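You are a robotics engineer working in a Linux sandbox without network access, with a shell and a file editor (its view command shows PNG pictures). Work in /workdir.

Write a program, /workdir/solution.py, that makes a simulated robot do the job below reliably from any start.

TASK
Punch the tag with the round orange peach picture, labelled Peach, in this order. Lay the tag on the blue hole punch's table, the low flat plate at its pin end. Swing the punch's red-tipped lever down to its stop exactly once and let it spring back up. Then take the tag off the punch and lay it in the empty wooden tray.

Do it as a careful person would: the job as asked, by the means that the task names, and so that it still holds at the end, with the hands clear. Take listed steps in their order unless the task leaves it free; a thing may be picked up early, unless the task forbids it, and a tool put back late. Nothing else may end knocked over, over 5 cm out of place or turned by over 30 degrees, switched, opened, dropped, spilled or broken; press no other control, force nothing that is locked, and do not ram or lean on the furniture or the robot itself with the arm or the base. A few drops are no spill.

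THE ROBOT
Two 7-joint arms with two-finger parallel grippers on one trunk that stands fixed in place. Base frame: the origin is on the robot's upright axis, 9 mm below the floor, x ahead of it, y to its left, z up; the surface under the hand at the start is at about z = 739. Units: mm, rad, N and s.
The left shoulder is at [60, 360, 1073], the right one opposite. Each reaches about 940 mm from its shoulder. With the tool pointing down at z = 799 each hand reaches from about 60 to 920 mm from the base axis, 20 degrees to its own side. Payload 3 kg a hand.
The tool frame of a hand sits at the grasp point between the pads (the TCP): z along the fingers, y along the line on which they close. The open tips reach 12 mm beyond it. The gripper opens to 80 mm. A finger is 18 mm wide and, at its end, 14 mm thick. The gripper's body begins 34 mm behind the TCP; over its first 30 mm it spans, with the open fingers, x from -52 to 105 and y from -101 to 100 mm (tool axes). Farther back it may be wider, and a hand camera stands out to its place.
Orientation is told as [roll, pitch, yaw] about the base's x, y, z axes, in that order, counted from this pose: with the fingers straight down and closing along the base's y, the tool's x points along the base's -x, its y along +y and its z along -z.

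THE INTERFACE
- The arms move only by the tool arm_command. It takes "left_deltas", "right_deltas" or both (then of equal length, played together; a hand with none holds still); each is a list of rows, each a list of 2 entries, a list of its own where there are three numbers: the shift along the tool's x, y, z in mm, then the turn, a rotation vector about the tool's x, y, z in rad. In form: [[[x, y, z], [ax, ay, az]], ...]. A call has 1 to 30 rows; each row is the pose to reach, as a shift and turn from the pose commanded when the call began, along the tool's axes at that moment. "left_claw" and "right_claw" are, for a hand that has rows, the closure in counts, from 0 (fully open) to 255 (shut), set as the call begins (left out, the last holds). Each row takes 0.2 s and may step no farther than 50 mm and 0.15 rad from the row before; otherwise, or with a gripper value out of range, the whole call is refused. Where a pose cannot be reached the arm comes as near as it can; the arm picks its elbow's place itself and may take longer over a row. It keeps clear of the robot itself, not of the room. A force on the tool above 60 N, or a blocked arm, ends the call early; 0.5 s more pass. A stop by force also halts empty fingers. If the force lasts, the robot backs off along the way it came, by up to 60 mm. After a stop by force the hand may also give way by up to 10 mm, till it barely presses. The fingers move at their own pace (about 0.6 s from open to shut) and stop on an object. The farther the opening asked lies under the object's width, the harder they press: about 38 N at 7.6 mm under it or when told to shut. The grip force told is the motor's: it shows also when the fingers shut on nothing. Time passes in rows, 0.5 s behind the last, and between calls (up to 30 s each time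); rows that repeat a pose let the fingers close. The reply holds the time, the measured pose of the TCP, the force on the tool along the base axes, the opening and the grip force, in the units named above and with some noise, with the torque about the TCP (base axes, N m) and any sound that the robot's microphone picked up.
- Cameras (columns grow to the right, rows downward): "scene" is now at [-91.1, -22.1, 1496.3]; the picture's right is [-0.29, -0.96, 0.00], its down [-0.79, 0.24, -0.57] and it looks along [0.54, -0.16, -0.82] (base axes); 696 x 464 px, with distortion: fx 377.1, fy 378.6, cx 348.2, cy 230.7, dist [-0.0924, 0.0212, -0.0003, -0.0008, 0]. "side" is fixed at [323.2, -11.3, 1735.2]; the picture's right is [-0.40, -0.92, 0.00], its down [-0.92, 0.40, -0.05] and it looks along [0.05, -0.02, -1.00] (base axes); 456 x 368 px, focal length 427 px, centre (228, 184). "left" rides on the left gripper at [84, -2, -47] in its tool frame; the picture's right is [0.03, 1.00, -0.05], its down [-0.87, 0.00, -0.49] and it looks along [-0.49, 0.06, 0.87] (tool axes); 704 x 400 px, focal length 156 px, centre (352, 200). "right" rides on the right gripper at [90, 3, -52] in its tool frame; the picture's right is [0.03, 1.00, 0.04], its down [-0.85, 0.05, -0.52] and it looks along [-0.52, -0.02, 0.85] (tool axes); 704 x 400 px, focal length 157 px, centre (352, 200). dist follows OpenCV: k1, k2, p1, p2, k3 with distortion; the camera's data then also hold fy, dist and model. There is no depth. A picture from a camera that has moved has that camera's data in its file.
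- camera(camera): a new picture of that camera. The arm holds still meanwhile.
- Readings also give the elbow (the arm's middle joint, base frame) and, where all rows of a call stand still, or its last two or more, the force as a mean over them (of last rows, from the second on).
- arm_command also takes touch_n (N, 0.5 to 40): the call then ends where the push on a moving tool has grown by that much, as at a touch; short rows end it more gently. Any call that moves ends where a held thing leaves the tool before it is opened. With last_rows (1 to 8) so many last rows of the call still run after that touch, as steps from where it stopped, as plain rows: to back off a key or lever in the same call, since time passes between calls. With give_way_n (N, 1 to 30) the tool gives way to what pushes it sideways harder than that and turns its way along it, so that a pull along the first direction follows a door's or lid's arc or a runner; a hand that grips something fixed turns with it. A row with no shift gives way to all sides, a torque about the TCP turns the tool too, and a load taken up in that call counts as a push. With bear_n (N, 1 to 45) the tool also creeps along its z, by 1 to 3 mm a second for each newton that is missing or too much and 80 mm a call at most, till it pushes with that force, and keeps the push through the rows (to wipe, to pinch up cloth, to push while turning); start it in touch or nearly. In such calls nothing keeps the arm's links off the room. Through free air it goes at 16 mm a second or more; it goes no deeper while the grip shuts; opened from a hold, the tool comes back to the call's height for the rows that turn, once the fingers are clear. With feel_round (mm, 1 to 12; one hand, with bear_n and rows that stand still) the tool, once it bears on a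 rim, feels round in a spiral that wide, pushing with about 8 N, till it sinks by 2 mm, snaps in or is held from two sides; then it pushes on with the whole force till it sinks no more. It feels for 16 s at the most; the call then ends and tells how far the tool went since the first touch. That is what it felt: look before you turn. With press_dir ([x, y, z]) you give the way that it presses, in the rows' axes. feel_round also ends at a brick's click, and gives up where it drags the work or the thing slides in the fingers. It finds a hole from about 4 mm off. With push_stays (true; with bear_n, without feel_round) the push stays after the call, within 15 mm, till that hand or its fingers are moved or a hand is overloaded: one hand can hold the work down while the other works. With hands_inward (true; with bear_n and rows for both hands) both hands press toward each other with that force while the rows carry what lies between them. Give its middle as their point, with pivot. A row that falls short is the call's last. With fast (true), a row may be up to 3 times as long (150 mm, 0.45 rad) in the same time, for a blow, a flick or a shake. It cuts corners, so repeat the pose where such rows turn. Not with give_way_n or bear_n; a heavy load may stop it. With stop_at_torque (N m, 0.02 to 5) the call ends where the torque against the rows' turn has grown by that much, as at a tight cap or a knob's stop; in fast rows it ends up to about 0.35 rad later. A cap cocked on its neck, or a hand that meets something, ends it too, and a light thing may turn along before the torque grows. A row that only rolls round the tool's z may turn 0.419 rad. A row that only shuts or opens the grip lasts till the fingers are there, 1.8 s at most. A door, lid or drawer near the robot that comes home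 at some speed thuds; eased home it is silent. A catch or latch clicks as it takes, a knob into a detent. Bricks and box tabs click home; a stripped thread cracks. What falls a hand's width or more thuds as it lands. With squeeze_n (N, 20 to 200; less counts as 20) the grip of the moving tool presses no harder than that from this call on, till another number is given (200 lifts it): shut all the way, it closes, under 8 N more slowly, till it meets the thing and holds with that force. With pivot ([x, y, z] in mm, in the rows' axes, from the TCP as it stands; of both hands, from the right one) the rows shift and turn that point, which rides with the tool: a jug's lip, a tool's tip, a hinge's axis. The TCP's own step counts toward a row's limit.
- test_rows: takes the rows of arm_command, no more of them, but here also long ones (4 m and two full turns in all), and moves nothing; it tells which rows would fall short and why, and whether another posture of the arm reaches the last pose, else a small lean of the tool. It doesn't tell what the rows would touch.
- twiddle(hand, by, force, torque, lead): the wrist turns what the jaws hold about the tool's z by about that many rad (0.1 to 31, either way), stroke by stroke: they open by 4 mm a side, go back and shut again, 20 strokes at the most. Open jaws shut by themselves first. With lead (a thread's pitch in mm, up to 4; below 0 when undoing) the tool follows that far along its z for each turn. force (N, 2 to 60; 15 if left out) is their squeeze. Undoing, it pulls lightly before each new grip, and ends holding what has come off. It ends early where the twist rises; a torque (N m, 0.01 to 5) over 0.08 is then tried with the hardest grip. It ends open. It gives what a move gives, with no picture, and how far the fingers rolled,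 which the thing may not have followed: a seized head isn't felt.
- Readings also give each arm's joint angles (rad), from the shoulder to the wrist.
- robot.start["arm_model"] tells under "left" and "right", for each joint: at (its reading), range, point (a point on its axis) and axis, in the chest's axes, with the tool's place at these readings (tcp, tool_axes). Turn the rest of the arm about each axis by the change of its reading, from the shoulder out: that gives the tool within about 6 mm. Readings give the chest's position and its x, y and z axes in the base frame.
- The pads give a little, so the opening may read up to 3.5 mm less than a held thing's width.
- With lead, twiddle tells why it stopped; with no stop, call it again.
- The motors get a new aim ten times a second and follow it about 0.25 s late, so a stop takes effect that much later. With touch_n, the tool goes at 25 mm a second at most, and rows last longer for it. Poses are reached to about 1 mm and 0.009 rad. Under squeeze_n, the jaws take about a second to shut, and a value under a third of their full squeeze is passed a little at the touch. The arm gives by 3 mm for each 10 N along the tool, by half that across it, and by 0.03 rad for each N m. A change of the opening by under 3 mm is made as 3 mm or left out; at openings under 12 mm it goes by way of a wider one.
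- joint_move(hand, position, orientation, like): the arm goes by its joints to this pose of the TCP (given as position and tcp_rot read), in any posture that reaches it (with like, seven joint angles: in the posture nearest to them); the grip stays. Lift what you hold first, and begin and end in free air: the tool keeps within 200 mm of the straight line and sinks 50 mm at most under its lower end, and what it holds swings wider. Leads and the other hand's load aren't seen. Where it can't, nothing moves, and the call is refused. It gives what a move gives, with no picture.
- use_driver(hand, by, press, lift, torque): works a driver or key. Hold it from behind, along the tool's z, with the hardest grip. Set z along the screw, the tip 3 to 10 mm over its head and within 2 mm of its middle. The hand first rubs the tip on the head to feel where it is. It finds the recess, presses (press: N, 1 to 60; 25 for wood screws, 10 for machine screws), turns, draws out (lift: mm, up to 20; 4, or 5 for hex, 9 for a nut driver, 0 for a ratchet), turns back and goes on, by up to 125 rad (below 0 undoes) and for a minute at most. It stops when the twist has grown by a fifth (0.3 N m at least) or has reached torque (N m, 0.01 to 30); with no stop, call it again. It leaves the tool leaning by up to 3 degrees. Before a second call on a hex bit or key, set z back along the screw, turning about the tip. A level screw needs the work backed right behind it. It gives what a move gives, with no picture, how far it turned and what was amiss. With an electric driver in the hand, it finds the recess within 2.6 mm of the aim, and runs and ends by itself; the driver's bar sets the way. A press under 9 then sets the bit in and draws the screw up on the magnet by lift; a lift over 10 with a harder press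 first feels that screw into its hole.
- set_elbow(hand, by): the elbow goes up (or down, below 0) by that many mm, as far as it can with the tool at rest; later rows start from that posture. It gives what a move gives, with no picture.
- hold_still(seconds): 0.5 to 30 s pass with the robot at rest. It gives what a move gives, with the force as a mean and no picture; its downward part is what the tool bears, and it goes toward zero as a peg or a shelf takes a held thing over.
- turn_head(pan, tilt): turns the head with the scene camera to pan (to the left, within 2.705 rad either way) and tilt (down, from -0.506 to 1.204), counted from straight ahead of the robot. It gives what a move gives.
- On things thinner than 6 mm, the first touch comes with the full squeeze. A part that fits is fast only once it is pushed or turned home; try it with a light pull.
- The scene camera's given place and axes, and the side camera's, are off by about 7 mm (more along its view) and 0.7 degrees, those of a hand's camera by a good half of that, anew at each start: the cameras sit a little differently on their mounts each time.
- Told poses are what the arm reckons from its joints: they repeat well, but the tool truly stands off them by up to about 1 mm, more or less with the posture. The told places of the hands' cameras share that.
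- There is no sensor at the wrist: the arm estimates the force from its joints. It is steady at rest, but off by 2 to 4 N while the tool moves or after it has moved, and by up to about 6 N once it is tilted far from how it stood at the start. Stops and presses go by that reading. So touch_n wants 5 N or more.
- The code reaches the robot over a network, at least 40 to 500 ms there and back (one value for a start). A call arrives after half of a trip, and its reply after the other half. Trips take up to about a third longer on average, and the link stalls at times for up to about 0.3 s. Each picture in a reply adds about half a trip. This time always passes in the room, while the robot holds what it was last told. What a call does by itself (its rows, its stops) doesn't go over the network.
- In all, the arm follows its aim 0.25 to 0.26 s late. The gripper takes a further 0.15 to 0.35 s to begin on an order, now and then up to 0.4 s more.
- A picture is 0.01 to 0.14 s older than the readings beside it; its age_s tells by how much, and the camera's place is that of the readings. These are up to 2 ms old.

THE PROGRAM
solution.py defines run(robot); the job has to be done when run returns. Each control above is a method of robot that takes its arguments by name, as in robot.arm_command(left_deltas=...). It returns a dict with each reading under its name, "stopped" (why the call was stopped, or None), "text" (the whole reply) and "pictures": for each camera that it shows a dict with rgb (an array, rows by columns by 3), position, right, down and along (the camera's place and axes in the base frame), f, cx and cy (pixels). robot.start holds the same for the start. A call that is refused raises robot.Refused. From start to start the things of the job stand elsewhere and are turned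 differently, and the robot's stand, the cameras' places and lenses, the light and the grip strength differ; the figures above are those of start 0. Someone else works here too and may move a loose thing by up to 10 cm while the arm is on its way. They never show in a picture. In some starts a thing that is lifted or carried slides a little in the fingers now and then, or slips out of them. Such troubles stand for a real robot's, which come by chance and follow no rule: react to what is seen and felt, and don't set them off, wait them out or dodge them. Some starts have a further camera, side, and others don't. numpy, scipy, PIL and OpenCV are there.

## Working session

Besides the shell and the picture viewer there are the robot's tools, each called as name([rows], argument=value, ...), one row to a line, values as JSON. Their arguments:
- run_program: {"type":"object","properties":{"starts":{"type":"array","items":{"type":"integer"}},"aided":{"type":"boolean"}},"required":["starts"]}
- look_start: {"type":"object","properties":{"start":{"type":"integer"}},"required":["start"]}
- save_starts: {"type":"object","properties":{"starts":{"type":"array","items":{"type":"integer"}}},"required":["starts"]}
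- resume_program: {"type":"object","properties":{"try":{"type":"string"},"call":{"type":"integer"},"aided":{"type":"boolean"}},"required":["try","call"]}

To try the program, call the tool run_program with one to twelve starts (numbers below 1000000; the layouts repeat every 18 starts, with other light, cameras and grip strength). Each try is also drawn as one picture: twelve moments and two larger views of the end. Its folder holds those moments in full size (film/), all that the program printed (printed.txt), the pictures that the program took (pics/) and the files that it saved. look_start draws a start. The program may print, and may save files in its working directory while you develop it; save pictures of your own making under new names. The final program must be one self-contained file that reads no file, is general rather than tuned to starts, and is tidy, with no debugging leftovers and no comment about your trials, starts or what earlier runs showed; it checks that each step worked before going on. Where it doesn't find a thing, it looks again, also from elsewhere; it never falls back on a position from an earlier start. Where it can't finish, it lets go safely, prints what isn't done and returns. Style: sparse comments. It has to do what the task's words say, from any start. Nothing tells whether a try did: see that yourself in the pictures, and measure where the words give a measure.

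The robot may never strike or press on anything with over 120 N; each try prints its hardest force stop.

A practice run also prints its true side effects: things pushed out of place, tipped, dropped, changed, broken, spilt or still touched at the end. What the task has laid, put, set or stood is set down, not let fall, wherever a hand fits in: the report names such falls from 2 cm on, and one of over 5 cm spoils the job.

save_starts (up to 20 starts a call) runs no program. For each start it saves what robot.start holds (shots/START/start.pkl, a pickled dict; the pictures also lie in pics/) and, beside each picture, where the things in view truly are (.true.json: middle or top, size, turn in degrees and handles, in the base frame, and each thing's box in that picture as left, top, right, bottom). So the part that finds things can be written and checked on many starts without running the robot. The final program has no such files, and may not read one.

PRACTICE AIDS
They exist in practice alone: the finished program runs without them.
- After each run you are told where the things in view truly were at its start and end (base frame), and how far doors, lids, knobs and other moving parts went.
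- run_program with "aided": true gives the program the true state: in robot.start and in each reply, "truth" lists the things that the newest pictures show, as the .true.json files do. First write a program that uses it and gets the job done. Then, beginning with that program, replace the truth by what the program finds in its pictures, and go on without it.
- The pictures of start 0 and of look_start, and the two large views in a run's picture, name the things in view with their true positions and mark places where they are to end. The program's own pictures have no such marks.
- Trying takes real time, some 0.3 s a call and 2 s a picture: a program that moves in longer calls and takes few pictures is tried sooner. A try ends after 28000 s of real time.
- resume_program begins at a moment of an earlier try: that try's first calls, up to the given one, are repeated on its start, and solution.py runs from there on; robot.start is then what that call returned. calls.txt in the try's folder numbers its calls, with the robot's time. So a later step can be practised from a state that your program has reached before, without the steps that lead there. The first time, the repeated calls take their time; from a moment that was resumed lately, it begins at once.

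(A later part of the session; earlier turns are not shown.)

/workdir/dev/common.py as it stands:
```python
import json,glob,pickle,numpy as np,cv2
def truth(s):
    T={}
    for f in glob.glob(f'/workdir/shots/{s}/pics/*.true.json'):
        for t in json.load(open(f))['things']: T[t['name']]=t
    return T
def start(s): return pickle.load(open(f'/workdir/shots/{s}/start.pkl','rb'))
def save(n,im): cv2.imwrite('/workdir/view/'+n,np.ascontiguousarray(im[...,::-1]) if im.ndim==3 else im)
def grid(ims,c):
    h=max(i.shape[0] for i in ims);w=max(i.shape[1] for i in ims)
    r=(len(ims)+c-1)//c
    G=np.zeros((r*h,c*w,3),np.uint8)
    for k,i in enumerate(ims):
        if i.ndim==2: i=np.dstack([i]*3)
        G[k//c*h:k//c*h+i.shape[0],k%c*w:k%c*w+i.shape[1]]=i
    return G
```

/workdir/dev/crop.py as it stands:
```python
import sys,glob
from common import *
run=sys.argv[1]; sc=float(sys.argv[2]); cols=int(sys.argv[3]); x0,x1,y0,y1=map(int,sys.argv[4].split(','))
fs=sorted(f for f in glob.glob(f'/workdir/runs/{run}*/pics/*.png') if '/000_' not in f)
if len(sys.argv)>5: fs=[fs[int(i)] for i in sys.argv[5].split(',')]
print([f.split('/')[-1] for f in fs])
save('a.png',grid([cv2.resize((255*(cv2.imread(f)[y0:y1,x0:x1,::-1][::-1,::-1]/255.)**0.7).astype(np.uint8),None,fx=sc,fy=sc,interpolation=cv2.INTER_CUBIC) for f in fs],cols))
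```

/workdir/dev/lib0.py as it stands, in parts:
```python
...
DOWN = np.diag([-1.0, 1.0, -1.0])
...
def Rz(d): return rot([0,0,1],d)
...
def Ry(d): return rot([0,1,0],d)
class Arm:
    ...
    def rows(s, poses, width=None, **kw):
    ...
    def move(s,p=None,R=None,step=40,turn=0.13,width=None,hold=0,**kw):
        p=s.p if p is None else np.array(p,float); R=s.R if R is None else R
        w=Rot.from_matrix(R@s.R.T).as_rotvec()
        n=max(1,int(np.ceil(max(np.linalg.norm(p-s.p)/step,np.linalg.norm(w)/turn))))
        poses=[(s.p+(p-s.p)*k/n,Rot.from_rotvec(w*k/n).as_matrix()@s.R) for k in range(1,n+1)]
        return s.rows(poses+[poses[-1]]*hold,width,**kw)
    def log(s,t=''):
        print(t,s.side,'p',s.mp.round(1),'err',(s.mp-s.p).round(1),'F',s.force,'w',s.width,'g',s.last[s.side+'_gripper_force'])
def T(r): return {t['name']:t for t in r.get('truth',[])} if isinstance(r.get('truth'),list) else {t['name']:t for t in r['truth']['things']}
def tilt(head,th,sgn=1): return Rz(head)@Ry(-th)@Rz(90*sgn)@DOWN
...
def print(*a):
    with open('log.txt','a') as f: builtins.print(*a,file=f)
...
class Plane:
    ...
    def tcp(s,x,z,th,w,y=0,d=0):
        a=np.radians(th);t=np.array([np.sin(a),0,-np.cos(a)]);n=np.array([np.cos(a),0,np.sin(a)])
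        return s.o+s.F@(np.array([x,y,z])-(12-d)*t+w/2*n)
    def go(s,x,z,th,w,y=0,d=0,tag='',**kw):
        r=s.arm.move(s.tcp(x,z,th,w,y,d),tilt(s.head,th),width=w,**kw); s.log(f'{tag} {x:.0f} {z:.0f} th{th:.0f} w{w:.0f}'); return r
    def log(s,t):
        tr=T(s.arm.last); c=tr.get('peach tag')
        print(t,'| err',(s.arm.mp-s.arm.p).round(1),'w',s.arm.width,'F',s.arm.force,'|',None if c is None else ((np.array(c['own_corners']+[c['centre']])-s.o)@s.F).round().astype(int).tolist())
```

run_program(starts=[0,2,3,6], aided=true)

```text
start 0: the program ran to its end; ended at 36 s after 26 calls; force stops 0; side effects: none; picture: runs/006_start0/film.png
truly, at the start (base frame, mm): peach tag middle [574.0, 231.0, 760.0], its own corners [[524.0, 262.0, 760.0], [522.0, 202.0, 760.0], [624.0, 199.0, 760.0], [626.0, 259.0, 760.0]], 100% lying open; tag punch's table top [523.0, 70.0, 751.0], turned -96.0 degrees; tag punch lever middle [611.0, 60.0, 804.0], turned to -0.0 degrees (shut 0.0, open 21.0); wooden tag tray middle [462.0, -288.0, 748.0], turned -5.0 degrees; thread tension dial middle [673.0, -453.0, 971.0], turned to 90.0 degrees (shut 0.0, open 180.0); bobbin cover middle [655.0, -398.0, 815.0], slid to 0.0 (shut 0.0, open 35.0); presser foot middle [726.0, -405.0, 852.0], slid to 6.0 (shut 0.0, open 9.0); brown thread bobbin middle [673.0, -400.0, 806.0], turned -96.0 degrees; cream ribbon reel middle [574.0, 231.0, 749.0], turned -96.0 degrees; feed dog middle [711.0, -404.0, 814.0], slid to -0.0 (shut -1.0, open 3.0); accessory drawer middle [710.0, -339.0, 778.0], slid to 0.0 (shut 0.0, open 55.0); stitch width dial middle [657.0, -534.0, 941.0], turned to 96.0 degrees (shut 0.0, open 120.0); muslin strip middle [718.0, 185.0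, 740.0], its own corners [[665.0, 222.0, 740.0], [657.0, 175.0, 739.0], [771.0, 149.0, 739.0], [780.0, 196.0, 740.0]], 100% lying open; tag punch middle [589.0, 63.0, 766.0], turned -96.0 degrees; journal page middle [750.0, 330.0, 739.0], its own corners [[681.0, 385.0, 739.0], [676.0, 283.0, 739.0], [820.0, 276.0, 739.0], [825.0, 378.0, 739.0]], 100% lying open; stitch length dial middle [642.0, -574.0, 941.0], turned to 60.0 degrees (shut 0.0, open 90.0)
truly, at the end (base frame, mm): peach tag middle [524.0, 70.0, 751.0], its own corners [[476.0, 106.0, 751.0], [470.0, 46.0, 751.0], [572.0, 35.0, 751.0], [578.0, 95.0, 751.0]], 100% lying open; tag punch's table top [523.0, 70.0, 751.0], turned -96.0 degrees; tag punch lever middle [611.0, 60.0, 804.0], turned to -0.0 degrees (shut 0.0, open 21.0); wooden tag tray middle [462.0, -288.0, 748.0], turned -5.0 degrees; tag punch middle [589.0, 63.0, 766.0], turned -96.0 degrees; cream ribbon reel middle [574.0, 231.0, 749.0], turned -96.0 degrees; apple tag middle [709.0, 74.0, 739.0], its own corners [[662.0, 111.0, 740.0], [654.0, 51.0, 739.0], [756.0, 37.0, 739.0], [764.0, 97.0, 739.0]], 100% lying open; lemon tag middle [697.0, -6.0, 739.0], its own corners [[646.0, 24.0, 739.0], [646.0, -36.0, 739.0], [748.0, -36.0, 739.0], [748.0, 25.0, 739.0]], 100% lying open; muslin strip middle [718.0, 185.0, 740.0], its own corners [[665.0, 222.0, 740.0], [657.0, 175.0, 739.0], [771.0, 149.0, 739.0], [780.0, 196.0, 740.0]], 100% lying open; plum tag middle [693.0, -87.0, 739.0], its own corners [[647.0, -49.0, 739.0], [638.0, -109.0, 739.0], [739.0, -124.0, 739.0], [748.0, -65.0, 739.0]], 100% lying open; journal page middle [750.0, 330.0, 739.0], its own corners [[681.0, 385.0, 739.0], [676.0, 283.0, 739.0], [820.0, 276.0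, 739.0], [825.0, 378.0, 739.0]], 100% lying open; beige backing card middle [831.0, 9.0, 739.0], its own corners [[777.0, 47.0, 739.0], [773.0, -21.0, 739.0], [884.0, -29.0, 739.0], [889.0, 39.0, 739.0]], 100% lying open; cherry picture middle [842.0, 96.0, 739.0], its own corners [[794.0, 126.0, 739.0], [793.0, 67.0, 739.0], [891.0, 66.0, 739.0], [891.0, 125.0, 739.0]], 100% lying open; brown backing card middle [822.0, -78.0, 739.0], its own corners [[772.0, -36.0, 739.0], [761.0, -103.0, 739.0], [872.0, -120.0, 739.0], [882.0, -53.0, 739.0]], 100% lying open; pear picture middle [850.0, 174.0, 739.0], its own corners [[807.0, 211.0, 739.0], [797.0, 153.0, 739.0], [893.0, 137.0, 739.0], [903.0, 194.0, 739.0]], 100% lying open
truly, parts that move: tag punch lever turns from 0 (shut) to 21 (open) degrees: -0 at the start, -0 to -0 on the way, -0 at the end; thread tension dial turns from 0 (shut) to 180 (open) degrees: 90 at the start, 90 to 90 on the way, 90 at the end; bobbin cover slides from 0 (shut) to 35 (open) mm: 0 at the start, 0 to 0 on the way, 0 at the end; presser foot slides from 0 (shut) to 9 (open) mm: 6 at the start, 6 to 6 on the way, 6 at the end; feed dog slides from -1 (shut) to 3 (open) mm: -0 at the start, -0 to -0 on the way, -0 at the end; accessory drawer slides from 0 (shut) to 55 (open) mm: 0 at the start, 0 to 0 on the way, 0 at the end; stitch width dial turns from 0 (shut) to 120 (open) degrees: 96 at the start, 96 to 96 on the way, 96 at the end; stitch length dial turns from 0 (shut) to 90 (open) degrees: 60 at the start, 60 to 60 on the way, 60 at the end

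start 2: the program ran to its end; ended at 38 s after 26 calls; force stops 0; side effects: none; picture: runs/006_start2/film.png
truly, at the start (base frame, mm): peach tag middle [541.0, 291.0, 816.0], its own corners [[485.0, 323.0, 816.0], [486.0, 256.0, 816.0], [598.0, 259.0, 816.0], [597.0, 325.0, 816.0]], 100% lying open; tag punch's table top [494.0, 111.0, 808.0], turned -93.0 degrees; tag punch lever middle [592.0, 106.0, 866.0], turned to -0.0 degrees (shut 0.0, open 21.0); wooden tag tray middle [485.0, -31.0, 805.0], turned 158.0 degrees; thread take-up link middle [691.0, -392.0, 1079.0], slid to 0.0 (shut -2.0, open 39.0); cream ribbon reel middle [541.0, 291.0, 805.0], turned -93.0 degrees; journal page middle [729.0, 410.0, 795.0], its own corners [[650.0, 466.0, 795.0], [650.0, 353.0, 795.0], [809.0, 354.0, 795.0], [809.0, 466.0, 795.0]], 100% lying open; plum tag middle [690.0, -51.0, 795.0], its own corners [[637.0, -12.0, 795.0], [630.0, -78.0, 795.0], [742.0, -90.0, 795.0], [749.0, -24.0, 795.0]], 100% lying open; thread tension dial middle [688.0, -454.0, 1050.0], turned to 90.0 degrees (shut 0.0, open 180.0); muslin strip middle [702.0, 249.0, 796.0], its own corners [[642.0, 287.0, 796.0], [635.0, 234.0, 795.0], [762.0, 212.0, 795.0], [769.0, 264.0, 796.0]], 100% lying open; bobbin cover middle [665.0, -395.0, 879.0], slid to 0.0 (shut 0.0, open 39.0); accessory drawer middle [722.0, -327.0, 838.0], slid to 0.0 (shut 0.0, open 60.0); lemon tag middle [690.0, 38.0, 795.0], its own corners [[632.0, 68.0, 795.0], [635.0, 2.0, 795.0], [748.0, 8.0, 795.0], [744.0, 74.0, 795.0]], 100% lying open; presser foot middle [743.0, -399.0, 919.0], slid to 6.6 (shut 0.0, open 10.0); tag punch middle [567.0, 107.0, 824.0], turned -93.0 degrees; apple tag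 middle [698.0, 126.0, 795.0], its own corners [[645.0, 164.0, 795.0], [640.0, 98.0, 795.0], [751.0, 89.0, 795.0], [757.0, 155.0, 795.0]], 100% lying open
truly, at the end (base frame, mm): peach tag middle [494.0, 111.0, 808.0], its own corners [[440.0, 147.0, 808.0], [436.0, 81.0, 808.0], [548.0, 74.0, 808.0], [552.0, 140.0, 808.0]], 100% lying open; tag punch's table top [494.0, 111.0, 808.0], turned -93.0 degrees; tag punch lever middle [592.0, 106.0, 866.0], turned to -0.0 degrees (shut 0.0, open 21.0); wooden tag tray middle [485.0, -31.0, 805.0], turned 158.0 degrees; tag punch middle [567.0, 107.0, 824.0], turned -93.0 degrees; cream ribbon reel middle [541.0, 291.0, 805.0], turned -93.0 degrees; apple tag middle [698.0, 126.0, 795.0], its own corners [[645.0, 164.0, 795.0], [640.0, 98.0, 795.0], [751.0, 89.0, 795.0], [757.0, 155.0, 795.0]], 100% lying open; lemon tag middle [690.0, 38.0, 795.0], its own corners [[632.0, 68.0, 795.0], [635.0, 2.0, 795.0], [748.0, 8.0, 795.0], [744.0, 74.0, 795.0]], 100% lying open; muslin strip middle [702.0, 249.0, 796.0], its own corners [[642.0, 287.0, 796.0], [635.0, 234.0, 795.0], [762.0, 212.0, 795.0], [769.0, 264.0, 796.0]], 100% lying open; plum tag middle [690.0, -51.0, 795.0], its own corners [[637.0, -12.0, 795.0], [630.0, -78.0, 795.0], [742.0, -90.0, 795.0], [749.0, -24.0, 795.0]], 100% lying open; journal page middle [729.0, 410.0, 795.0], its own corners [[650.0, 466.0, 795.0], [650.0, 353.0, 795.0], [809.0, 354.0, 795.0], [809.0, 466.0, 795.0]], 100% lying open; beige backing card middle [835.0, 62.0, 795.0], its own corners [[774.0, 100.0, 795.0], [773.0, 25.0, 795.0], [896.0, 23.0, 795.0], [898.0, 98.0, 795.0]], 100% lying open; cherry picture middle [843.0, 158.0, 795.0], its own corners [[789.0, 188.0, 795.0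], [791.0, 124.0, 795.0], [898.0, 128.0, 795.0], [896.0, 192.0, 795.0]], 100% lying open; brown backing card middle [831.0, -35.0, 795.0], its own corners [[773.0, 9.0, 795.0], [766.0, -66.0, 795.0], [888.0, -78.0, 795.0], [896.0, -4.0, 795.0]], 100% lying open; pear picture middle [848.0, 243.0, 795.0], its own corners [[798.0, 281.0, 795.0], [791.0, 218.0, 795.0], [897.0, 205.0, 795.0], [905.0, 269.0, 795.0]], 100% lying open
truly, parts that move: tag punch lever turns from 0 (shut) to 21 (open) degrees: -0 at the start, -0 to -0 on the way, -0 at the end; thread take-up link slides from -2 (shut) to 39 (open) mm: 0 at the start, 0 to 0 on the way, 0 at the end; thread tension dial turns from 0 (shut) to 180 (open) degrees: 90 at the start, 90 to 90 on the way, 90 at the end; bobbin cover slides from 0 (shut) to 39 (open) mm: 0 at the start, 0 to 0 on the way, 0 at the end; accessory drawer slides from 0 (shut) to 60 (open) mm: 0 at the start, 0 to 0 on the way, 0 at the end; presser foot slides from 0 (shut) to 10 (open) mm: 6.6 at the start, 6.6 to 6.6 on the way, 6.6 at the end

start 3: the program ran to its end; ended at 37 s after 26 calls; force stops 0; side effects: none; picture: runs/006_start3/film.png
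truly, at the start (base frame, mm): peach tag middle [430.0, 371.0, 805.0], its own corners [[370.0, 394.0, 805.0], [380.0, 330.0, 805.0], [489.0, 347.0, 805.0], [479.0, 412.0, 805.0]], 100% lying open; tag punch's table top [408.0, 190.0, 795.0], turned -85.0 degrees; tag punch lever middle [504.0, 198.0, 852.0], turned to -0.0 degrees (shut 0.0, open 21.0); wooden tag tray middle [398.0, -62.0, 793.0], turned 47.0 degrees; plum tag middle [620.0, 59.0, 783.0], its own corners [[564.0, 90.0, 783.0], [566.0, 25.0, 783.0], [676.0, 29.0, 783.0], [674.0, 94.0, 783.0]], 100% lying open; tag punch middle [480.0, 196.0, 811.0], turned -85.0 degrees; lemon tag middle [608.0, 146.0, 783.0], its own corners [[548.0, 167.0, 783.0], [560.0, 103.0, 783.0], [668.0, 124.0, 783.0], [656.0, 188.0, 783.0]], 100% lying open; cream ribbon reel middle [430.0, 371.0, 794.0], turned -85.0 degrees; thread take-up link middle [668.0, -271.0, 1061.0], slid to 0.0 (shut -2.0, open 38.0); apple tag middle [604.0, 233.0, 783.0], its own corners [[548.0, 262.0, 783.0], [551.0, 197.0, 783.0], [661.0, 203.0, 783.0], [658.0, 268.0, 783.0]], 100% lying open; accessory drawer middle [690.0, -204.0, 825.0], slid to 0.0 (shut 0.0, open 59.0); brown backing card middle [755.0, 95.0, 783.0], its own corners [[693.0, 129.0, 783.0], [696.0, 56.0, 783.0], [817.0, 60.0, 783.0], [814.0, 134.0, 783.0]], 100% lying open; bobbin cover middle [643.0, -278.0, 865.0], slid to 0.0 (shut 0.0, open 38.0); muslin strip middle [591.0, 352.0, 783.0], its own corners [[528.0, 381.0, 783.0], [529.0, 328.0, 783.0], [655.0, 324.0, 783.0], [654.0, 377.0, 783.0]], 100% lying open; thread tension dial middle [674.0, -332.0, 1033.0], turned to 90.0 degrees (shut 0.0, open 180.0); brown thread bobbin middle [663.0, -276.0, 855.0],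 turned -85.0 degrees
truly, at the end (base frame, mm): peach tag middle [408.0, 190.0, 796.0], its own corners [[350.0, 218.0, 795.0], [356.0, 153.0, 795.0], [465.0, 162.0, 796.0], [460.0, 227.0, 796.0]], 100% lying open; tag punch's table top [408.0, 190.0, 795.0], turned -85.0 degrees; tag punch lever middle [504.0, 198.0, 852.0], turned to -0.0 degrees (shut 0.0, open 21.0); wooden tag tray middle [398.0, -62.0, 793.0], turned 47.0 degrees; tag punch middle [480.0, 196.0, 811.0], turned -85.0 degrees; cream ribbon reel middle [429.0, 371.0, 794.0], turned -85.0 degrees; apple tag middle [604.0, 233.0, 783.0], its own corners [[548.0, 262.0, 783.0], [551.0, 197.0, 783.0], [661.0, 203.0, 783.0], [658.0, 268.0, 783.0]], 100% lying open; lemon tag middle [608.0, 146.0, 783.0], its own corners [[548.0, 167.0, 783.0], [560.0, 103.0, 783.0], [668.0, 124.0, 783.0], [656.0, 188.0, 783.0]], 100% lying open; muslin strip middle [591.0, 352.0, 783.0], its own corners [[528.0, 381.0, 783.0], [529.0, 328.0, 783.0], [655.0, 324.0, 783.0], [654.0, 377.0, 783.0]], 100% lying open; plum tag middle [620.0, 59.0, 783.0], its own corners [[564.0, 90.0, 783.0], [566.0, 25.0, 783.0], [676.0, 29.0, 783.0], [674.0, 94.0, 783.0]], 100% lying open; journal page middle [596.0, 512.0, 783.0], its own corners [[511.0, 556.0, 783.0], [527.0, 447.0, 783.0], [680.0, 469.0, 783.0], [665.0, 578.0, 783.0]], 100% lying open; beige backing card middle [746.0, 189.0, 783.0], its own corners [[682.0, 218.0, 783.0], [691.0, 145.0, 783.0], [811.0, 160.0, 783.0], [802.0, 233.0, 783.0]], 100% lying open; cherry picture middle [741.0, 283.0, 783.0], its own corners [[684.0, 305.0, 783.0], [695.0, 243.0, 783.0], [798.0, 261.0, 783.0], [787.0, 323.0, 783.0]], 100% lying open; brown backing card middle [755.0, 95.0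, 783.0], its own corners [[693.0, 129.0, 783.0], [696.0, 56.0, 783.0], [817.0, 60.0, 783.0], [814.0, 134.0, 783.0]], 100% lying open; pear picture middle [733.0, 367.0, 783.0], its own corners [[680.0, 397.0, 783.0], [682.0, 334.0, 783.0], [786.0, 336.0, 783.0], [785.0, 399.0, 783.0]], 100% lying open
truly, parts that move: tag punch lever turns from 0 (shut) to 21 (open) degrees: -0 at the start, -0 to -0 on the way, -0 at the end; thread take-up link slides from -2 (shut) to 38 (open) mm: 0 at the start, 0 to 0 on the way, 0 at the end; accessory drawer slides from 0 (shut) to 59 (open) mm: 0 at the start, 0 to 0 on the way, 0 at the end; bobbin cover slides from 0 (shut) to 38 (open) mm: 0 at the start, 0 to 0 on the way, 0 at the end; thread tension dial turns from 0 (shut) to 180 (open) degrees: 90 at the start, 90 to 90 on the way, 90 at the end

start 6: the program ran to its end; ended at 40 s after 26 calls; force stops 0; side effects: none; picture: runs/006_start6/film.png
truly, at the start (base frame, mm): peach tag middle [545.0, 247.0, 713.0], its own corners [[493.0, 271.0, 713.0], [499.0, 214.0, 713.0], [596.0, 223.0, 713.0], [591.0, 281.0, 713.0]], 100% lying open; tag punch's table top [516.0, 88.0, 705.0], turned -89.0 degrees; tag punch lever middle [601.0, 90.0, 755.0], turned to -0.0 degrees (shut 0.0, open 21.0); wooden tag tray middle [449.0, -151.0, 702.0], turned -104.0 degrees; thread tension dial middle [722.0, -390.0, 916.0], turned to 90.0 degrees (shut 0.0, open 180.0); needle bar middle [753.0, -339.0, 826.0], slid to 0.0 (shut -1.0, open 21.0); bobbin cover middle [698.0, -340.0, 767.0], slid to 0.0 (shut 0.0, open 34.0); cream ribbon reel middle [545.0, 247.0, 703.0], turned 92.0 degrees; brown thread bobbin middle [715.0, -340.0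, 758.0], turned -88.0 degrees; presser foot middle [766.0, -338.0, 802.0], slid to 5.8 (shut 0.0, open 8.0); accessory drawer middle [743.0, -277.0, 731.0], slid to 0.0 (shut 0.0, open 52.0); journal page middle [700.0, 363.0, 694.0], its own corners [[628.0, 407.0, 694.0], [636.0, 309.0, 694.0], [773.0, 320.0, 694.0], [765.0, 418.0, 694.0]], 100% lying open; feed dog middle [752.0, -339.0, 766.0], slid to -0.0 (shut -1.0, open 3.0); muslin strip middle [688.0, 222.0, 694.0], its own corners [[633.0, 251.0, 694.0], [630.0, 204.0, 694.0], [742.0, 193.0, 694.0], [745.0, 240.0, 694.0]], 100% lying open; plum tag middle [696.0, -40.0, 694.0], its own corners [[648.0, -10.0, 694.0], [647.0, -67.0, 694.0], [744.0, -70.0, 694.0], [746.0, -12.0, 694.0]], 100% lying open; stitch width dial middle [717.0, -469.0, 887.0], turned to 96.0 degrees (shut 0.0, open 120.0)
truly, at the end (base frame, mm): peach tag middle [583.0, 252.0, 710.0], its own corners [[534.0, 276.0, 725.0], [540.0, 219.0, 726.0], [632.0, 228.0, 695.0], [626.0, 286.0, 694.0]], 100% lying open; tag punch's table top [516.0, 88.0, 705.0], turned -89.0 degrees; tag punch lever middle [601.0, 90.0, 755.0], turned to -0.0 degrees (shut 0.0, open 21.0); wooden tag tray middle [449.0, -151.0, 702.0], turned -104.0 degrees; tag punch middle [580.0, 90.0, 719.0], turned -89.0 degrees; cream ribbon reel middle [545.0, 247.0, 703.0], turned 92.0 degrees; apple tag middle [692.0, 115.0, 694.0], its own corners [[643.0, 144.0, 694.0], [643.0, 87.0, 694.0], [741.0, 86.0, 694.0], [741.0, 144.0, 694.0]], 100% lying open; lemon tag middle [690.0, 38.0, 694.0], its own corners [[638.0, 60.0, 694.0], [646.0, 2.0, 694.0], [743.0, 15.0, 694.0], [735.0, 73.0, 694.0]], 100% lying open; muslin strip middle [688.0, 222.0, 694.0], its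 own corners [[633.0, 251.0, 694.0], [630.0, 204.0, 694.0], [742.0, 193.0, 694.0], [745.0, 240.0, 694.0]], 100% lying open; plum tag middle [696.0, -40.0, 694.0], its own corners [[648.0, -10.0, 694.0], [647.0, -67.0, 694.0], [744.0, -70.0, 694.0], [746.0, -12.0, 694.0]], 100% lying open; journal page middle [700.0, 363.0, 694.0], its own corners [[628.0, 407.0, 694.0], [636.0, 309.0, 694.0], [773.0, 320.0, 694.0], [765.0, 418.0, 694.0]], 100% lying open; beige backing card middle [816.0, 68.0, 694.0], its own corners [[760.0, 97.0, 694.0], [764.0, 32.0, 694.0], [871.0, 39.0, 694.0], [867.0, 104.0, 694.0]], 100% lying open; cherry picture middle [816.0, 152.0, 694.0], its own corners [[767.0, 174.0, 694.0], [773.0, 119.0, 694.0], [866.0, 129.0, 694.0], [859.0, 185.0, 694.0]], 100% lying open; brown backing card middle [818.0, -16.0, 694.0], its own corners [[765.0, 18.0, 694.0], [763.0, -47.0, 694.0], [871.0, -50.0, 694.0], [872.0, 15.0, 694.0]], 100% lying open; pear picture middle [814.0, 226.0, 694.0], its own corners [[769.0, 256.0, 694.0], [766.0, 201.0, 694.0], [860.0, 197.0, 694.0], [862.0, 252.0, 694.0]], 100% lying open
truly, parts that move: tag punch lever turns from 0 (shut) to 21 (open) degrees: -0 at the start, -0 to -0 on the way, -0 at the end; thread tension dial turns from 0 (shut) to 180 (open) degrees: 90 at the start, 90 to 90 on the way, 90 at the end; needle bar slides from -1 (shut) to 21 (open) mm: 0 at the start, 0 to 0 on the way, 0 at the end; bobbin cover slides from 0 (shut) to 34 (open) mm: 0 at the start, 0 to 0 on the way, 0 at the end; presser foot slides from 0 (shut) to 8 (open) mm: 5.8 at the start, 5.8 to 5.8 on the way, 5.8 at the end; accessory drawer slides from 0 (shut) to 52 (open) mm: 0 at the start, 0 to 0 on the way, 0 at the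 end; feed dog slides from -1 (shut) to 3 (open) mm: -0 at the start, -0 to -0 on the way, -0 at the end; stitch width dial turns from 0 (shut) to 120 (open) degrees: 96 at the start, 96 to 96 on the way, 96 at the end
```

```bash
cd /workdir/dev; sed 's/| err.*F \[[^]]*\]//' ../runs/006_start0/log.txt | tail -n +3; grep -E 'closed|up' ../runs/006_start0/log.txt; for s in 2 3 6; do echo $s; sed 's/| err.*F \[[^]]*\]//' ../runs/006_start$s/log.txt | sed -n '3,4p;6p;13,15p'; done; python3 crop.py 006_start0 1.5 4 230,530,90,330
```

```text
 10 12 th47 w80  | [[0, 30, 21], [1, -30, 21], [103, -30, 21], [103, 31, 21], [52, 1, 21]]
closed  | [[33, 31, 42], [34, -30, 42], [129, -30, 8], [129, 31, 7], [80, 0, 22]]
up  | [[34, 31, 92], [34, -30, 92], [105, -30, 19], [105, 30, 19], [70, 0, 56]]
in tool [[-31.3, 0.7, 9.2], [29.7, 0.9, 9.0], [29.8, 5.5, 110.7], [-30.3, 5.3, 111.0]]
 -132 92 th45 w0  | [[-135, 30, 94], [-135, -30, 94], [-65, -30, 19], [-66, 31, 19], [-100, 1, 57]]
 -117 80 th45 w0  | [[-120, 30, 81], [-120, -30, 81], [-44, -30, 12], [-45, 30, 12], [-83, 0, 46]]
 -127 65 th45 w0  | [[-130, 31, 67], [-130, -29, 67], [-44, -29, 12], [-44, 32, 12], [-89, 1, 37]]
 -134 51 th45 w0  | [[-138, 31, 52], [-138, -29, 53], [-45, -30, 12], [-45, 31, 12], [-93, 1, 29]]
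 -138 35 th45 w0  | [[-143, 31, 36], [-143, -30, 36], [-45, -30, 12], [-46, 31, 12], [-96, 0, 18]]
 -111 35 th45 w0  | [[-115, 31, 37], [-115, -30, 37], [-18, -30, 12], [-19, 31, 12], [-69, 0, 19]]
 -89 35 th45 w0  | [[-93, 31, 37], [-93, -29, 37], [1, -30, 12], [1, 31, 12], [-49, 1, 17]]
open  | [[-100, 31, 31], [-100, -29, 31], [1, -30, 12], [1, 31, 12], [-50, 0, 19]]
open  | [[-102, 31, 12], [-102, -29, 12], [1, -30, 12], [1, 31, 12], [-51, 0, 12]]
back  | [[-102, 31, 12], [-102, -29, 12], [1, -30, 12], [1, 31, 12], [-51, 0, 12]]
closed | err [ 0.3  0.  -0.1] w 1.0 F [0.1 1.4 0.5] | [[33, 31, 42], [34, -30, 42], [129, -30, 8], [129, 31, 7], [80, 0, 22]]
up | err [-0.2 -0.3 -0.6] w 1.0 F [ 0.1 -0.7 -0.9] | [[34, 31, 92], [34, -30, 92], [105, -30, 19], [105, 30, 19], [70, 0, 56]]
2
 10 12 th47 w80  | [[1, 33, 21], [1, -34, 21], [114, -33, 21], [113, 33, 21], [58, 0, 21]]
closed  | [[29, 34, 47], [29, -33, 46], [134, -33, 11], [134, 33, 11], [81, 0, 25]]
in tool [[-32.9, -0.3, 3.4], [33.1, -0.1, 3.0], [33.0, 3.3, 115.4], [-33.0, 4.5, 115.8]]
 -99 39 th45 w0  | [[-105, 33, 44], [-106, -33, 44], [-2, -34, 13], [-1, 32, 13], [-56, 0, 22]]
open  | [[-109, 33, 35], [-110, -33, 36], [-1, -34, 13], [0, 32, 13], [-56, 0, 21]]
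open  | [[-112, 33, 13], [-113, -33, 13], [-1, -34, 13], [0, 32, 13], [-56, 0, 13]]
3
 11 12 th47 w80  | [[1, 32, 22], [2, -33, 22], [111, -33, 22], [111, 32, 22], [57, 0, 22]]
closed  | [[31, 33, 47], [30, -33, 47], [133, -34, 14], [135, 32, 14], [81, -1, 26]]
in tool [[-32.6, 0.1, 2.4], [32.1, 0.1, 2.4], [32.2, 4.0, 112.6], [-32.6, 4.0, 112.6]]
 -97 37 th45 w0  | [[-105, 32, 43], [-105, -33, 43], [-2, -33, 13], [-2, 33, 13], [-55, 0, 21]]
open  | [[-108, 33, 34], [-109, -33, 34], [-1, -33, 13], [0, 32, 13], [-55, 0, 21]]
open  | [[-111, 33, 12], [-111, -32, 12], [-1, -33, 13], [0, 32, 13], [-55, 0, 13]]
6
 7 12 th47 w80  | [[1, 30, 19], [1, -29, 19], [99, -29, 19], [98, 29, 19], [50, 0, 19]]
closed  | [[41, 30, 31], [42, -28, 32], [134, -28, 1], [134, 31, 0], [88, 1, 16]]
in tool [[-29.8, 39.3, 57.4], [27.5, 38.5, 57.1], [27.5, -1.9, 145.8], [-30.8, -1.1, 146.2]]
 -86 34 th45 w0  | [[-28, 188, 31], [-23, 131, 32], [69, 138, 1], [64, 196, 0], [20, 163, 16]]
open  | [[-28, 188, 31], [-23, 131, 32], [69, 138, 1], [64, 196, 0], [20, 163, 16]]
open  | [[-28, 188, 31], [-23, 131, 32], [69, 138, 1], [64, 196, 0], [20, 163, 16]]
['007_right.png', '010_right.png', '012_right.png', '016_right.png', '020_right.png', '023_right.png', '025_right.png', '029_right.png', '031_right.png']
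```

View /workdir/view/a.png

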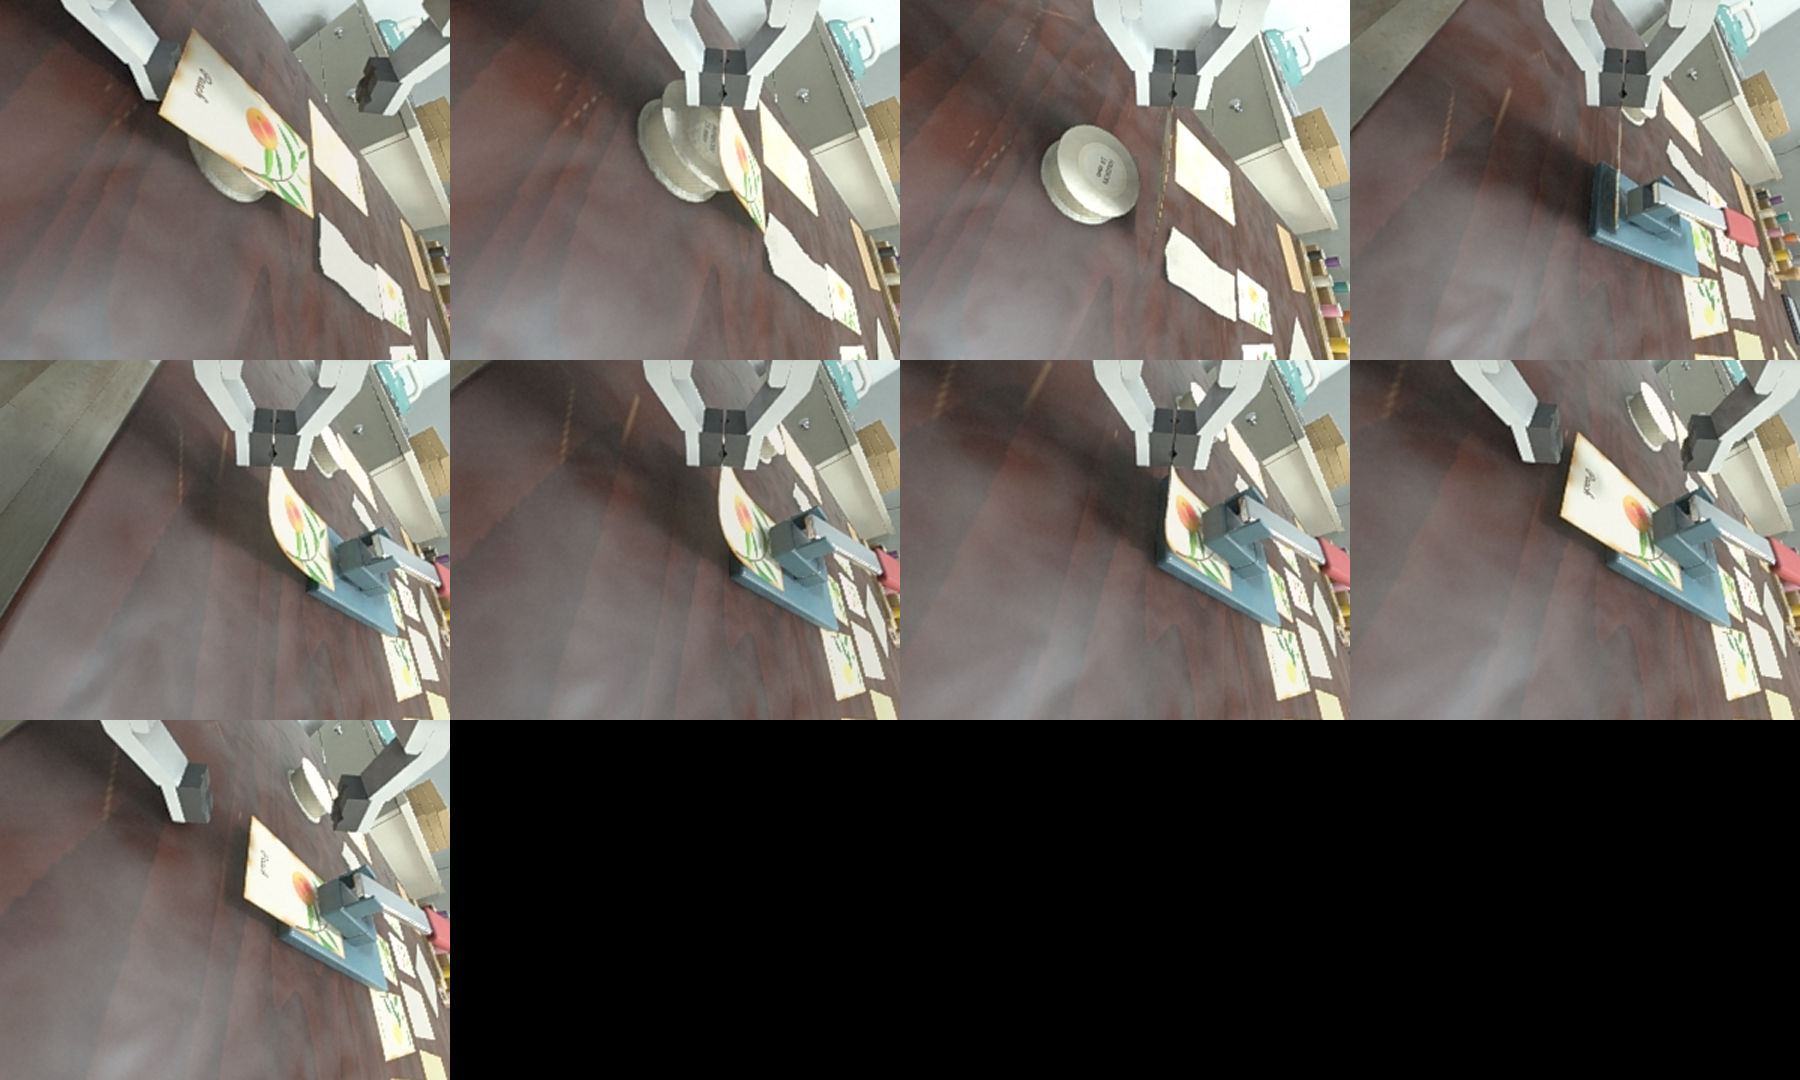

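```bash
cd /workdir/dev; cat > e6.py <<'E'
def extra(r):
    x=[l for l in r['text'].split('\n') if not l.startswith(('time_s','left_','right_','chest','head','left joints','right joints'))]
    if x: print('   TEXT',x)
def run(robot):
    t=T(robot.start); L=Arm(robot,'left'); R=Arm(robot,'right')
    c=np.array(t['peach tag']['own_corners']);near=(c[0]+c[1])/2;far=(c[2]+c[3])/2;h=np.degrees(np.arctan2(*(far-near)[1::-1]))
    z0=t['wooden tag tray']['foot_top_z'][0]; H=near[2]-z0; Lt=np.linalg.norm(far-near); k=Lt/102
    P=Plane(R,[*near[:2],z0],h)
    L.move(P.o+P.F@[60,220,300],P.F@Rz(-90)@DOWN)
    R.move(P.tcp(-30,150,40,46),tilt(h,40),width=46)
    def pic(): robot.camera(camera='right')
    def depth():
        c=np.array(T(R.last)['peach tag']['own_corners']); q=(c-R.mp)@R.mR; print('in tool',q.round(1).tolist()); return 12-q[:2,2].mean()
    P.go(-15,25,40,46); P.go(-15,11.5,40,46,step=10)
    P.go((H-11.5)*.84+1,11.5,40,46,step=4)
    R.move(width=0,hold=5); P.log('closed'); pic()
    R.move(R.p+[0,0,60],step=10); P.log('up')
    Lf=Lt-depth()
    tb=t["tag punch's table"]; hp=tb['yaw']+90; top=np.array(tb['top'])
    stop=top+Rz(hp)@[tb['size'][1]/2,0,0]; Hp=top[2]-z0
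    Q=Plane(R,[*stop[:2],z0],hp)
    x0=-58*k
    Q.go(x0-Lf*.707-15,Hp+Lf*.707+15,45,0,step=25)
    Q.go(x0-Lf*.707,Hp+Lf*.707+3,45,0,step=10)
    for f in (0.5,1):
        u=np.linspace(0,1,50); a=np.radians(45)*(1-f*(1-u**2))
        Q.go(x0-Lf*np.cos(a).mean(),max(34.5,Hp+Lf*np.sin(a).mean()),45,0,step=5)
    z=max(34.5,Hp+Lf*np.sin(a).mean());run=Lf*np.cos(a).mean()
    Q.go(-3-run,z,45,0,step=4)
    R.move(width=20,hold=2); Q.log('open')
    R.move(width=56,hold=2); Q.log('open')
    R.move(R.p+Q.F@[-20,0,0],step=5); Q.log('back')
    R.move(R.p+[0,0,90],width=0)
    lv=t['tag punch lever']; pv=np.array(lv['pivot']); hd=np.array(lv['handles'][0])
    v=Q.F.T@(hd-pv); v=v*(1+6/105)
    def at(a): return pv+Q.F@Ry(a)@v+[0,0,12]
    R.move(at(0)+[0,0,40],Q.F@DOWN); R.move(at(0)+[0,0,10],step=10); pic()
    for a in (0,3,7,12,17,20,22,23,24,25,26,27,28,29,30):
        r=R.move(at(a),step=3,hold=3); lv=T(r).get('tag punch lever',{})
        print('lever',a,lv.get('now'),(R.mp-R.p).round(1),R.mp[2]-z0,R.force)
        if lv.get('now',0)>=21 and R.force[2]>25 or R.force[2]>48: break
    pic()
    R.rows([(at(b),R.R) for b in np.linspace(a,-8,14)]); R.move(R.p+[0,0,30]); pic()
    c=(np.array(T(R.last)['peach tag']['own_corners'])-Q.o)@Q.F; e=c[:2].mean(0)
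    Q.go(e[0]-15,90,38,44); Q.go(e[0]-12,15,38,44,step=20,hold=1)
    r=Q.go(e[0]-12,0,38,44,step=1,touch_n=5); extra(r)
    zt=(R.mp-Q.tcp(e[0]-12,0,38,44))[2]; print('zt',zt)
    Q.go(e[0]+3.5,zt+0.3,38,44,step=3); pic()
    Q.go(e[0]+7,zt+8,38,44,step=3); pic()
    R.move(width=0,hold=5); Q.log('closed'); pic()
    R.move(R.p+Q.F@[-55,0,0],step=8); Q.log('out')
    R.move(R.p+Q.F@[0,0,70],step=15); Q.log('up'); Lf=Lt-depth()
    tr=t['wooden tag tray'];ht=(tr['yaw']+90)%180-90;tc=np.array(tr['centre'])
    W=Plane(R,[*tc[:2],z0],ht); x0=Lt/2+5
    def shape(th,f):
        a=np.radians(90-th)*(1-f*(1-u**2)); return x0-Lf*np.cos(a).mean(),7+Lf*np.sin(a).mean()
    for th in (40,35,30,25,20,15,10,5):
        ps=[(W.tcp(*shape(th,f),th,0),tilt(ht,th)) for f in(0,1)]
        r=robot.test_rows(right_deltas=[[(R.R.T@(p-R.p)).tolist(), Rot.from_matrix(R.R.T@M).as_rotvec().tolist()] for p,M in ps]); print(th,r['text'])
        if 'would fall short' not in r['text']: break
    x,z=shape(th,0); extra(W.go(x,z+25,th,0,step=25)); 
    for f in (0,.2,.4,.6,.8,1): extra(W.go(*shape(th,f),th,0,step=5))
    pic(); x,z=shape(th,1)
    W.go(x-2,z-10,th,0,step=5)
    R.move(width=20,hold=2); W.log('open')
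    R.move(width=40,hold=2); W.log('open'); pic()
    R.move(R.p+[0,0,100],step=15); W.log('up'); pic()
E
cat lib0.py e6.py > ../solution.py
```

```text
(no output)
```

run_program(starts=[0,6], aided=true)

```text
start 0: the program ran to its end; ended at 103 s after 63 calls; force stops 0; side effects: none; picture: runs/007_start0/film.png
truly, at the start (base frame, mm): peach tag middle [574.0, 231.0, 760.0], its own corners [[524.0, 262.0, 760.0], [522.0, 202.0, 760.0], [624.0, 199.0, 760.0], [626.0, 259.0, 760.0]], 100% lying open; tag punch's table top [523.0, 70.0, 751.0], turned -96.0 degrees; tag punch lever middle [611.0, 60.0, 804.0], turned to -0.0 degrees (shut 0.0, open 21.0); wooden tag tray middle [462.0, -288.0, 748.0], turned -5.0 degrees; thread tension dial middle [673.0, -453.0, 971.0], turned to 90.0 degrees (shut 0.0, open 180.0); bobbin cover middle [655.0, -398.0, 815.0], slid to 0.0 (shut 0.0, open 35.0); presser foot middle [726.0, -405.0, 852.0], slid to 6.0 (shut 0.0, open 9.0); brown thread bobbin middle [673.0, -400.0, 806.0], turned -96.0 degrees; cream ribbon reel middle [574.0, 231.0, 749.0], turned -96.0 degrees; feed dog middle [711.0, -404.0, 814.0], slid to -0.0 (shut -1.0, open 3.0); accessory drawer middle [710.0, -339.0, 778.0], slid to 0.0 (shut 0.0, open 55.0); stitch width dial middle [657.0, -534.0, 941.0], turned to 96.0 degrees (shut 0.0, open 120.0); muslin strip middle [718.0, 185.0, 740.0], its own corners [[665.0, 222.0, 740.0], [657.0, 175.0, 739.0], [771.0, 149.0, 739.0], [780.0, 196.0, 740.0]], 100% lying open; tag punch middle [589.0, 63.0, 766.0], turned -96.0 degrees; journal page middle [750.0, 330.0, 739.0], its own corners [[681.0, 385.0, 739.0], [676.0, 283.0, 739.0], [820.0, 276.0, 739.0], [825.0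, 378.0, 739.0]], 100% lying open; stitch length dial middle [642.0, -574.0, 941.0], turned to 60.0 degrees (shut 0.0, open 90.0)
truly, at the end (base frame, mm): peach tag middle [474.0, -289.0, 743.0], its own corners [[426.0, -254.0, 745.0], [420.0, -314.0, 745.0], [522.0, -323.0, 743.0], [527.0, -263.0, 743.0]], 100% lying open; tag punch's table top [524.0, 70.0, 751.0], turned -96.0 degrees; tag punch lever middle [613.0, 61.0, 804.0], turned to -0.0 degrees (shut 0.0, open 21.0); wooden tag tray middle [453.0, -287.0, 748.0], turned -5.0 degrees; bobbin cover middle [655.0, -398.0, 815.0], slid to 0.0 (shut 0.0, open 35.0); accessory drawer middle [710.0, -339.0, 778.0], slid to 0.0 (shut 0.0, open 55.0); needle bar middle [712.0, -404.0, 877.0], slid to 0.0 (shut -1.0, open 21.0); feed dog middle [711.0, -404.0, 814.0], slid to -0.0 (shut -1.0, open 3.0); thread tension dial middle [673.0, -453.0, 971.0], turned to 90.0 degrees (shut 0.0, open 180.0); presser foot middle [726.0, -405.0, 852.0], slid to 6.0 (shut 0.0, open 9.0); stitch width dial middle [657.0, -534.0, 941.0], turned to 96.0 degrees (shut 0.0, open 120.0); plum tag middle [693.0, -87.0, 739.0], its own corners [[647.0, -49.0, 739.0], [638.0, -109.0, 739.0], [739.0, -124.0, 739.0], [748.0, -65.0, 739.0]], 100% lying open; journal page middle [750.0, 330.0, 739.0], its own corners [[681.0, 385.0, 739.0], [676.0, 283.0, 739.0], [820.0, 276.0, 739.0], [825.0, 378.0, 739.0]], 100% lying open; cream ribbon reel middle [578.0, 231.0, 749.0], turned -97.0 degrees; stitch length dial middle [642.0, -574.0, 941.0], turned to 60.0 degrees (shut 0.0, open 90.0); sewing machine middle [705.0, -493.0, 902.0], turned -96.0 degrees
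truly, parts that move: tag punch lever turns from 0 (shut) to 21 (open) degrees: -0 at the start, -0 to 21 on the way, -0 at the end; thread tension dial turns from 0 (shut) to 180 (open) degrees: 90 at the start, 90 to 90 on the way, 90 at the end; bobbin cover slides from 0 (shut) to 35 (open) mm: 0 at the start, 0 to 0 on the way, 0 at the end; presser foot slides from 0 (shut) to 9 (open) mm: 6 at the start, 6 to 6 on the way, 6 at the end; feed dog slides from -1 (shut) to 3 (open) mm: -0 at the start, -0 to -0 on the way, -0 at the end; accessory drawer slides from 0 (shut) to 55 (open) mm: 0 at the start, 0 to 0 on the way, 0 at the end; stitch width dial turns from 0 (shut) to 120 (open) degrees: 96 at the start, 96 to 96 on the way, 96 at the end; stitch length dial turns from 0 (shut) to 90 (open) degrees: 60 at the start, 60 to 60 on the way, 60 at the end

start 6: the program ran to its end; ended at 109 s after 63 calls; force stops 1, the hardest at 79 N; side effects: none; picture: runs/007_start6/film.png
truly, at the start (base frame, mm): peach tag middle [545.0, 247.0, 713.0], its own corners [[493.0, 271.0, 713.0], [499.0, 214.0, 713.0], [596.0, 223.0, 713.0], [591.0, 281.0, 713.0]], 100% lying open; tag punch's table top [516.0, 88.0, 705.0], turned -89.0 degrees; tag punch lever middle [601.0, 90.0, 755.0], turned to -0.0 degrees (shut 0.0, open 21.0); wooden tag tray middle [449.0, -151.0, 702.0], turned -104.0 degrees; thread tension dial middle [722.0, -390.0, 916.0], turned to 90.0 degrees (shut 0.0, open 180.0); needle bar middle [753.0, -339.0, 826.0], slid to 0.0 (shut -1.0, open 21.0); bobbin cover middle [698.0, -340.0, 767.0], slid to 0.0 (shut 0.0, open 34.0); cream ribbon reel middle [545.0, 247.0, 703.0], turned 92.0 degrees; brown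 thread bobbin middle [715.0, -340.0, 758.0], turned -88.0 degrees; presser foot middle [766.0, -338.0, 802.0], slid to 5.8 (shut 0.0, open 8.0); accessory drawer middle [743.0, -277.0, 731.0], slid to 0.0 (shut 0.0, open 52.0); journal page middle [700.0, 363.0, 694.0], its own corners [[628.0, 407.0, 694.0], [636.0, 309.0, 694.0], [773.0, 320.0, 694.0], [765.0, 418.0, 694.0]], 100% lying open; feed dog middle [752.0, -339.0, 766.0], slid to -0.0 (shut -1.0, open 3.0); muslin strip middle [688.0, 222.0, 694.0], its own corners [[633.0, 251.0, 694.0], [630.0, 204.0, 694.0], [742.0, 193.0, 694.0], [745.0, 240.0, 694.0]], 100% lying open; plum tag middle [696.0, -40.0, 694.0], its own corners [[648.0, -10.0, 694.0], [647.0, -67.0, 694.0], [744.0, -70.0, 694.0], [746.0, -12.0, 694.0]], 100% lying open; stitch width dial middle [717.0, -469.0, 887.0], turned to 96.0 degrees (shut 0.0, open 120.0)
truly, at the end (base frame, mm): peach tag middle [451.0, -136.0, 698.0], its own corners [[411.0, -177.0, 700.0], [467.0, -190.0, 700.0], [491.0, -96.0, 698.0], [435.0, -82.0, 698.0]], 100% lying open; tag punch's table top [517.0, 88.0, 705.0], turned -89.0 degrees; tag punch lever middle [602.0, 91.0, 755.0], turned to -0.0 degrees (shut 0.0, open 21.0); wooden tag tray middle [448.0, -154.0, 702.0], turned -104.0 degrees; bobbin cover middle [698.0, -340.0, 767.0], slid to 0.0 (shut 0.0, open 34.0); plum tag middle [696.0, -40.0, 694.0], its own corners [[648.0, -10.0, 694.0], [647.0, -67.0, 694.0], [744.0, -70.0, 694.0], [746.0, -12.0, 694.0]], 100% lying open; brown thread bobbin middle [715.0, -340.0, 758.0], turned -88.0 degrees; tag punch middle [580.0, 90.0, 719.0], turned -89.0 degrees; accessory drawer middle [743.0, -277.0, 731.0], slid to 0.0 (shut 0.0, open 52.0);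 needle bar middle [753.0, -339.0, 826.0], slid to 0.0 (shut -1.0, open 21.0); lemon tag middle [691.0, 37.0, 694.0], its own corners [[638.0, 58.0, 694.0], [647.0, 1.0, 694.0], [744.0, 17.0, 694.0], [734.0, 74.0, 694.0]], 100% lying open; journal page middle [700.0, 363.0, 694.0], its own corners [[628.0, 407.0, 694.0], [636.0, 309.0, 694.0], [773.0, 320.0, 694.0], [765.0, 418.0, 694.0]], 100% lying open; thread tension dial middle [722.0, -390.0, 916.0], turned to 90.0 degrees (shut 0.0, open 180.0); presser foot middle [766.0, -338.0, 802.0], slid to 5.8 (shut 0.0, open 8.0); cream ribbon reel middle [545.0, 247.0, 703.0], turned 92.0 degrees; stitch width dial middle [717.0, -469.0, 887.0], turned to 96.0 degrees (shut 0.0, open 120.0)
truly, parts that move: tag punch lever turns from 0 (shut) to 21 (open) degrees: -0 at the start, -0 to 21 on the way, -0 at the end; thread tension dial turns from 0 (shut) to 180 (open) degrees: 90 at the start, 90 to 90 on the way, 90 at the end; needle bar slides from -1 (shut) to 21 (open) mm: 0 at the start, 0 to 0 on the way, 0 at the end; bobbin cover slides from 0 (shut) to 34 (open) mm: 0 at the start, 0 to 0 on the way, 0 at the end; presser foot slides from 0 (shut) to 8 (open) mm: 5.8 at the start, 5.8 to 5.8 on the way, 5.8 at the end; accessory drawer slides from 0 (shut) to 52 (open) mm: 0 at the start, 0 to 0 on the way, 0 at the end; feed dog slides from -1 (shut) to 3 (open) mm: -0 at the start, -0 to -0 on the way, -0 at the end; stitch width dial turns from 0 (shut) to 120 (open) degrees: 96 at the start, 96 to 96 on the way, 96 at the end
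```

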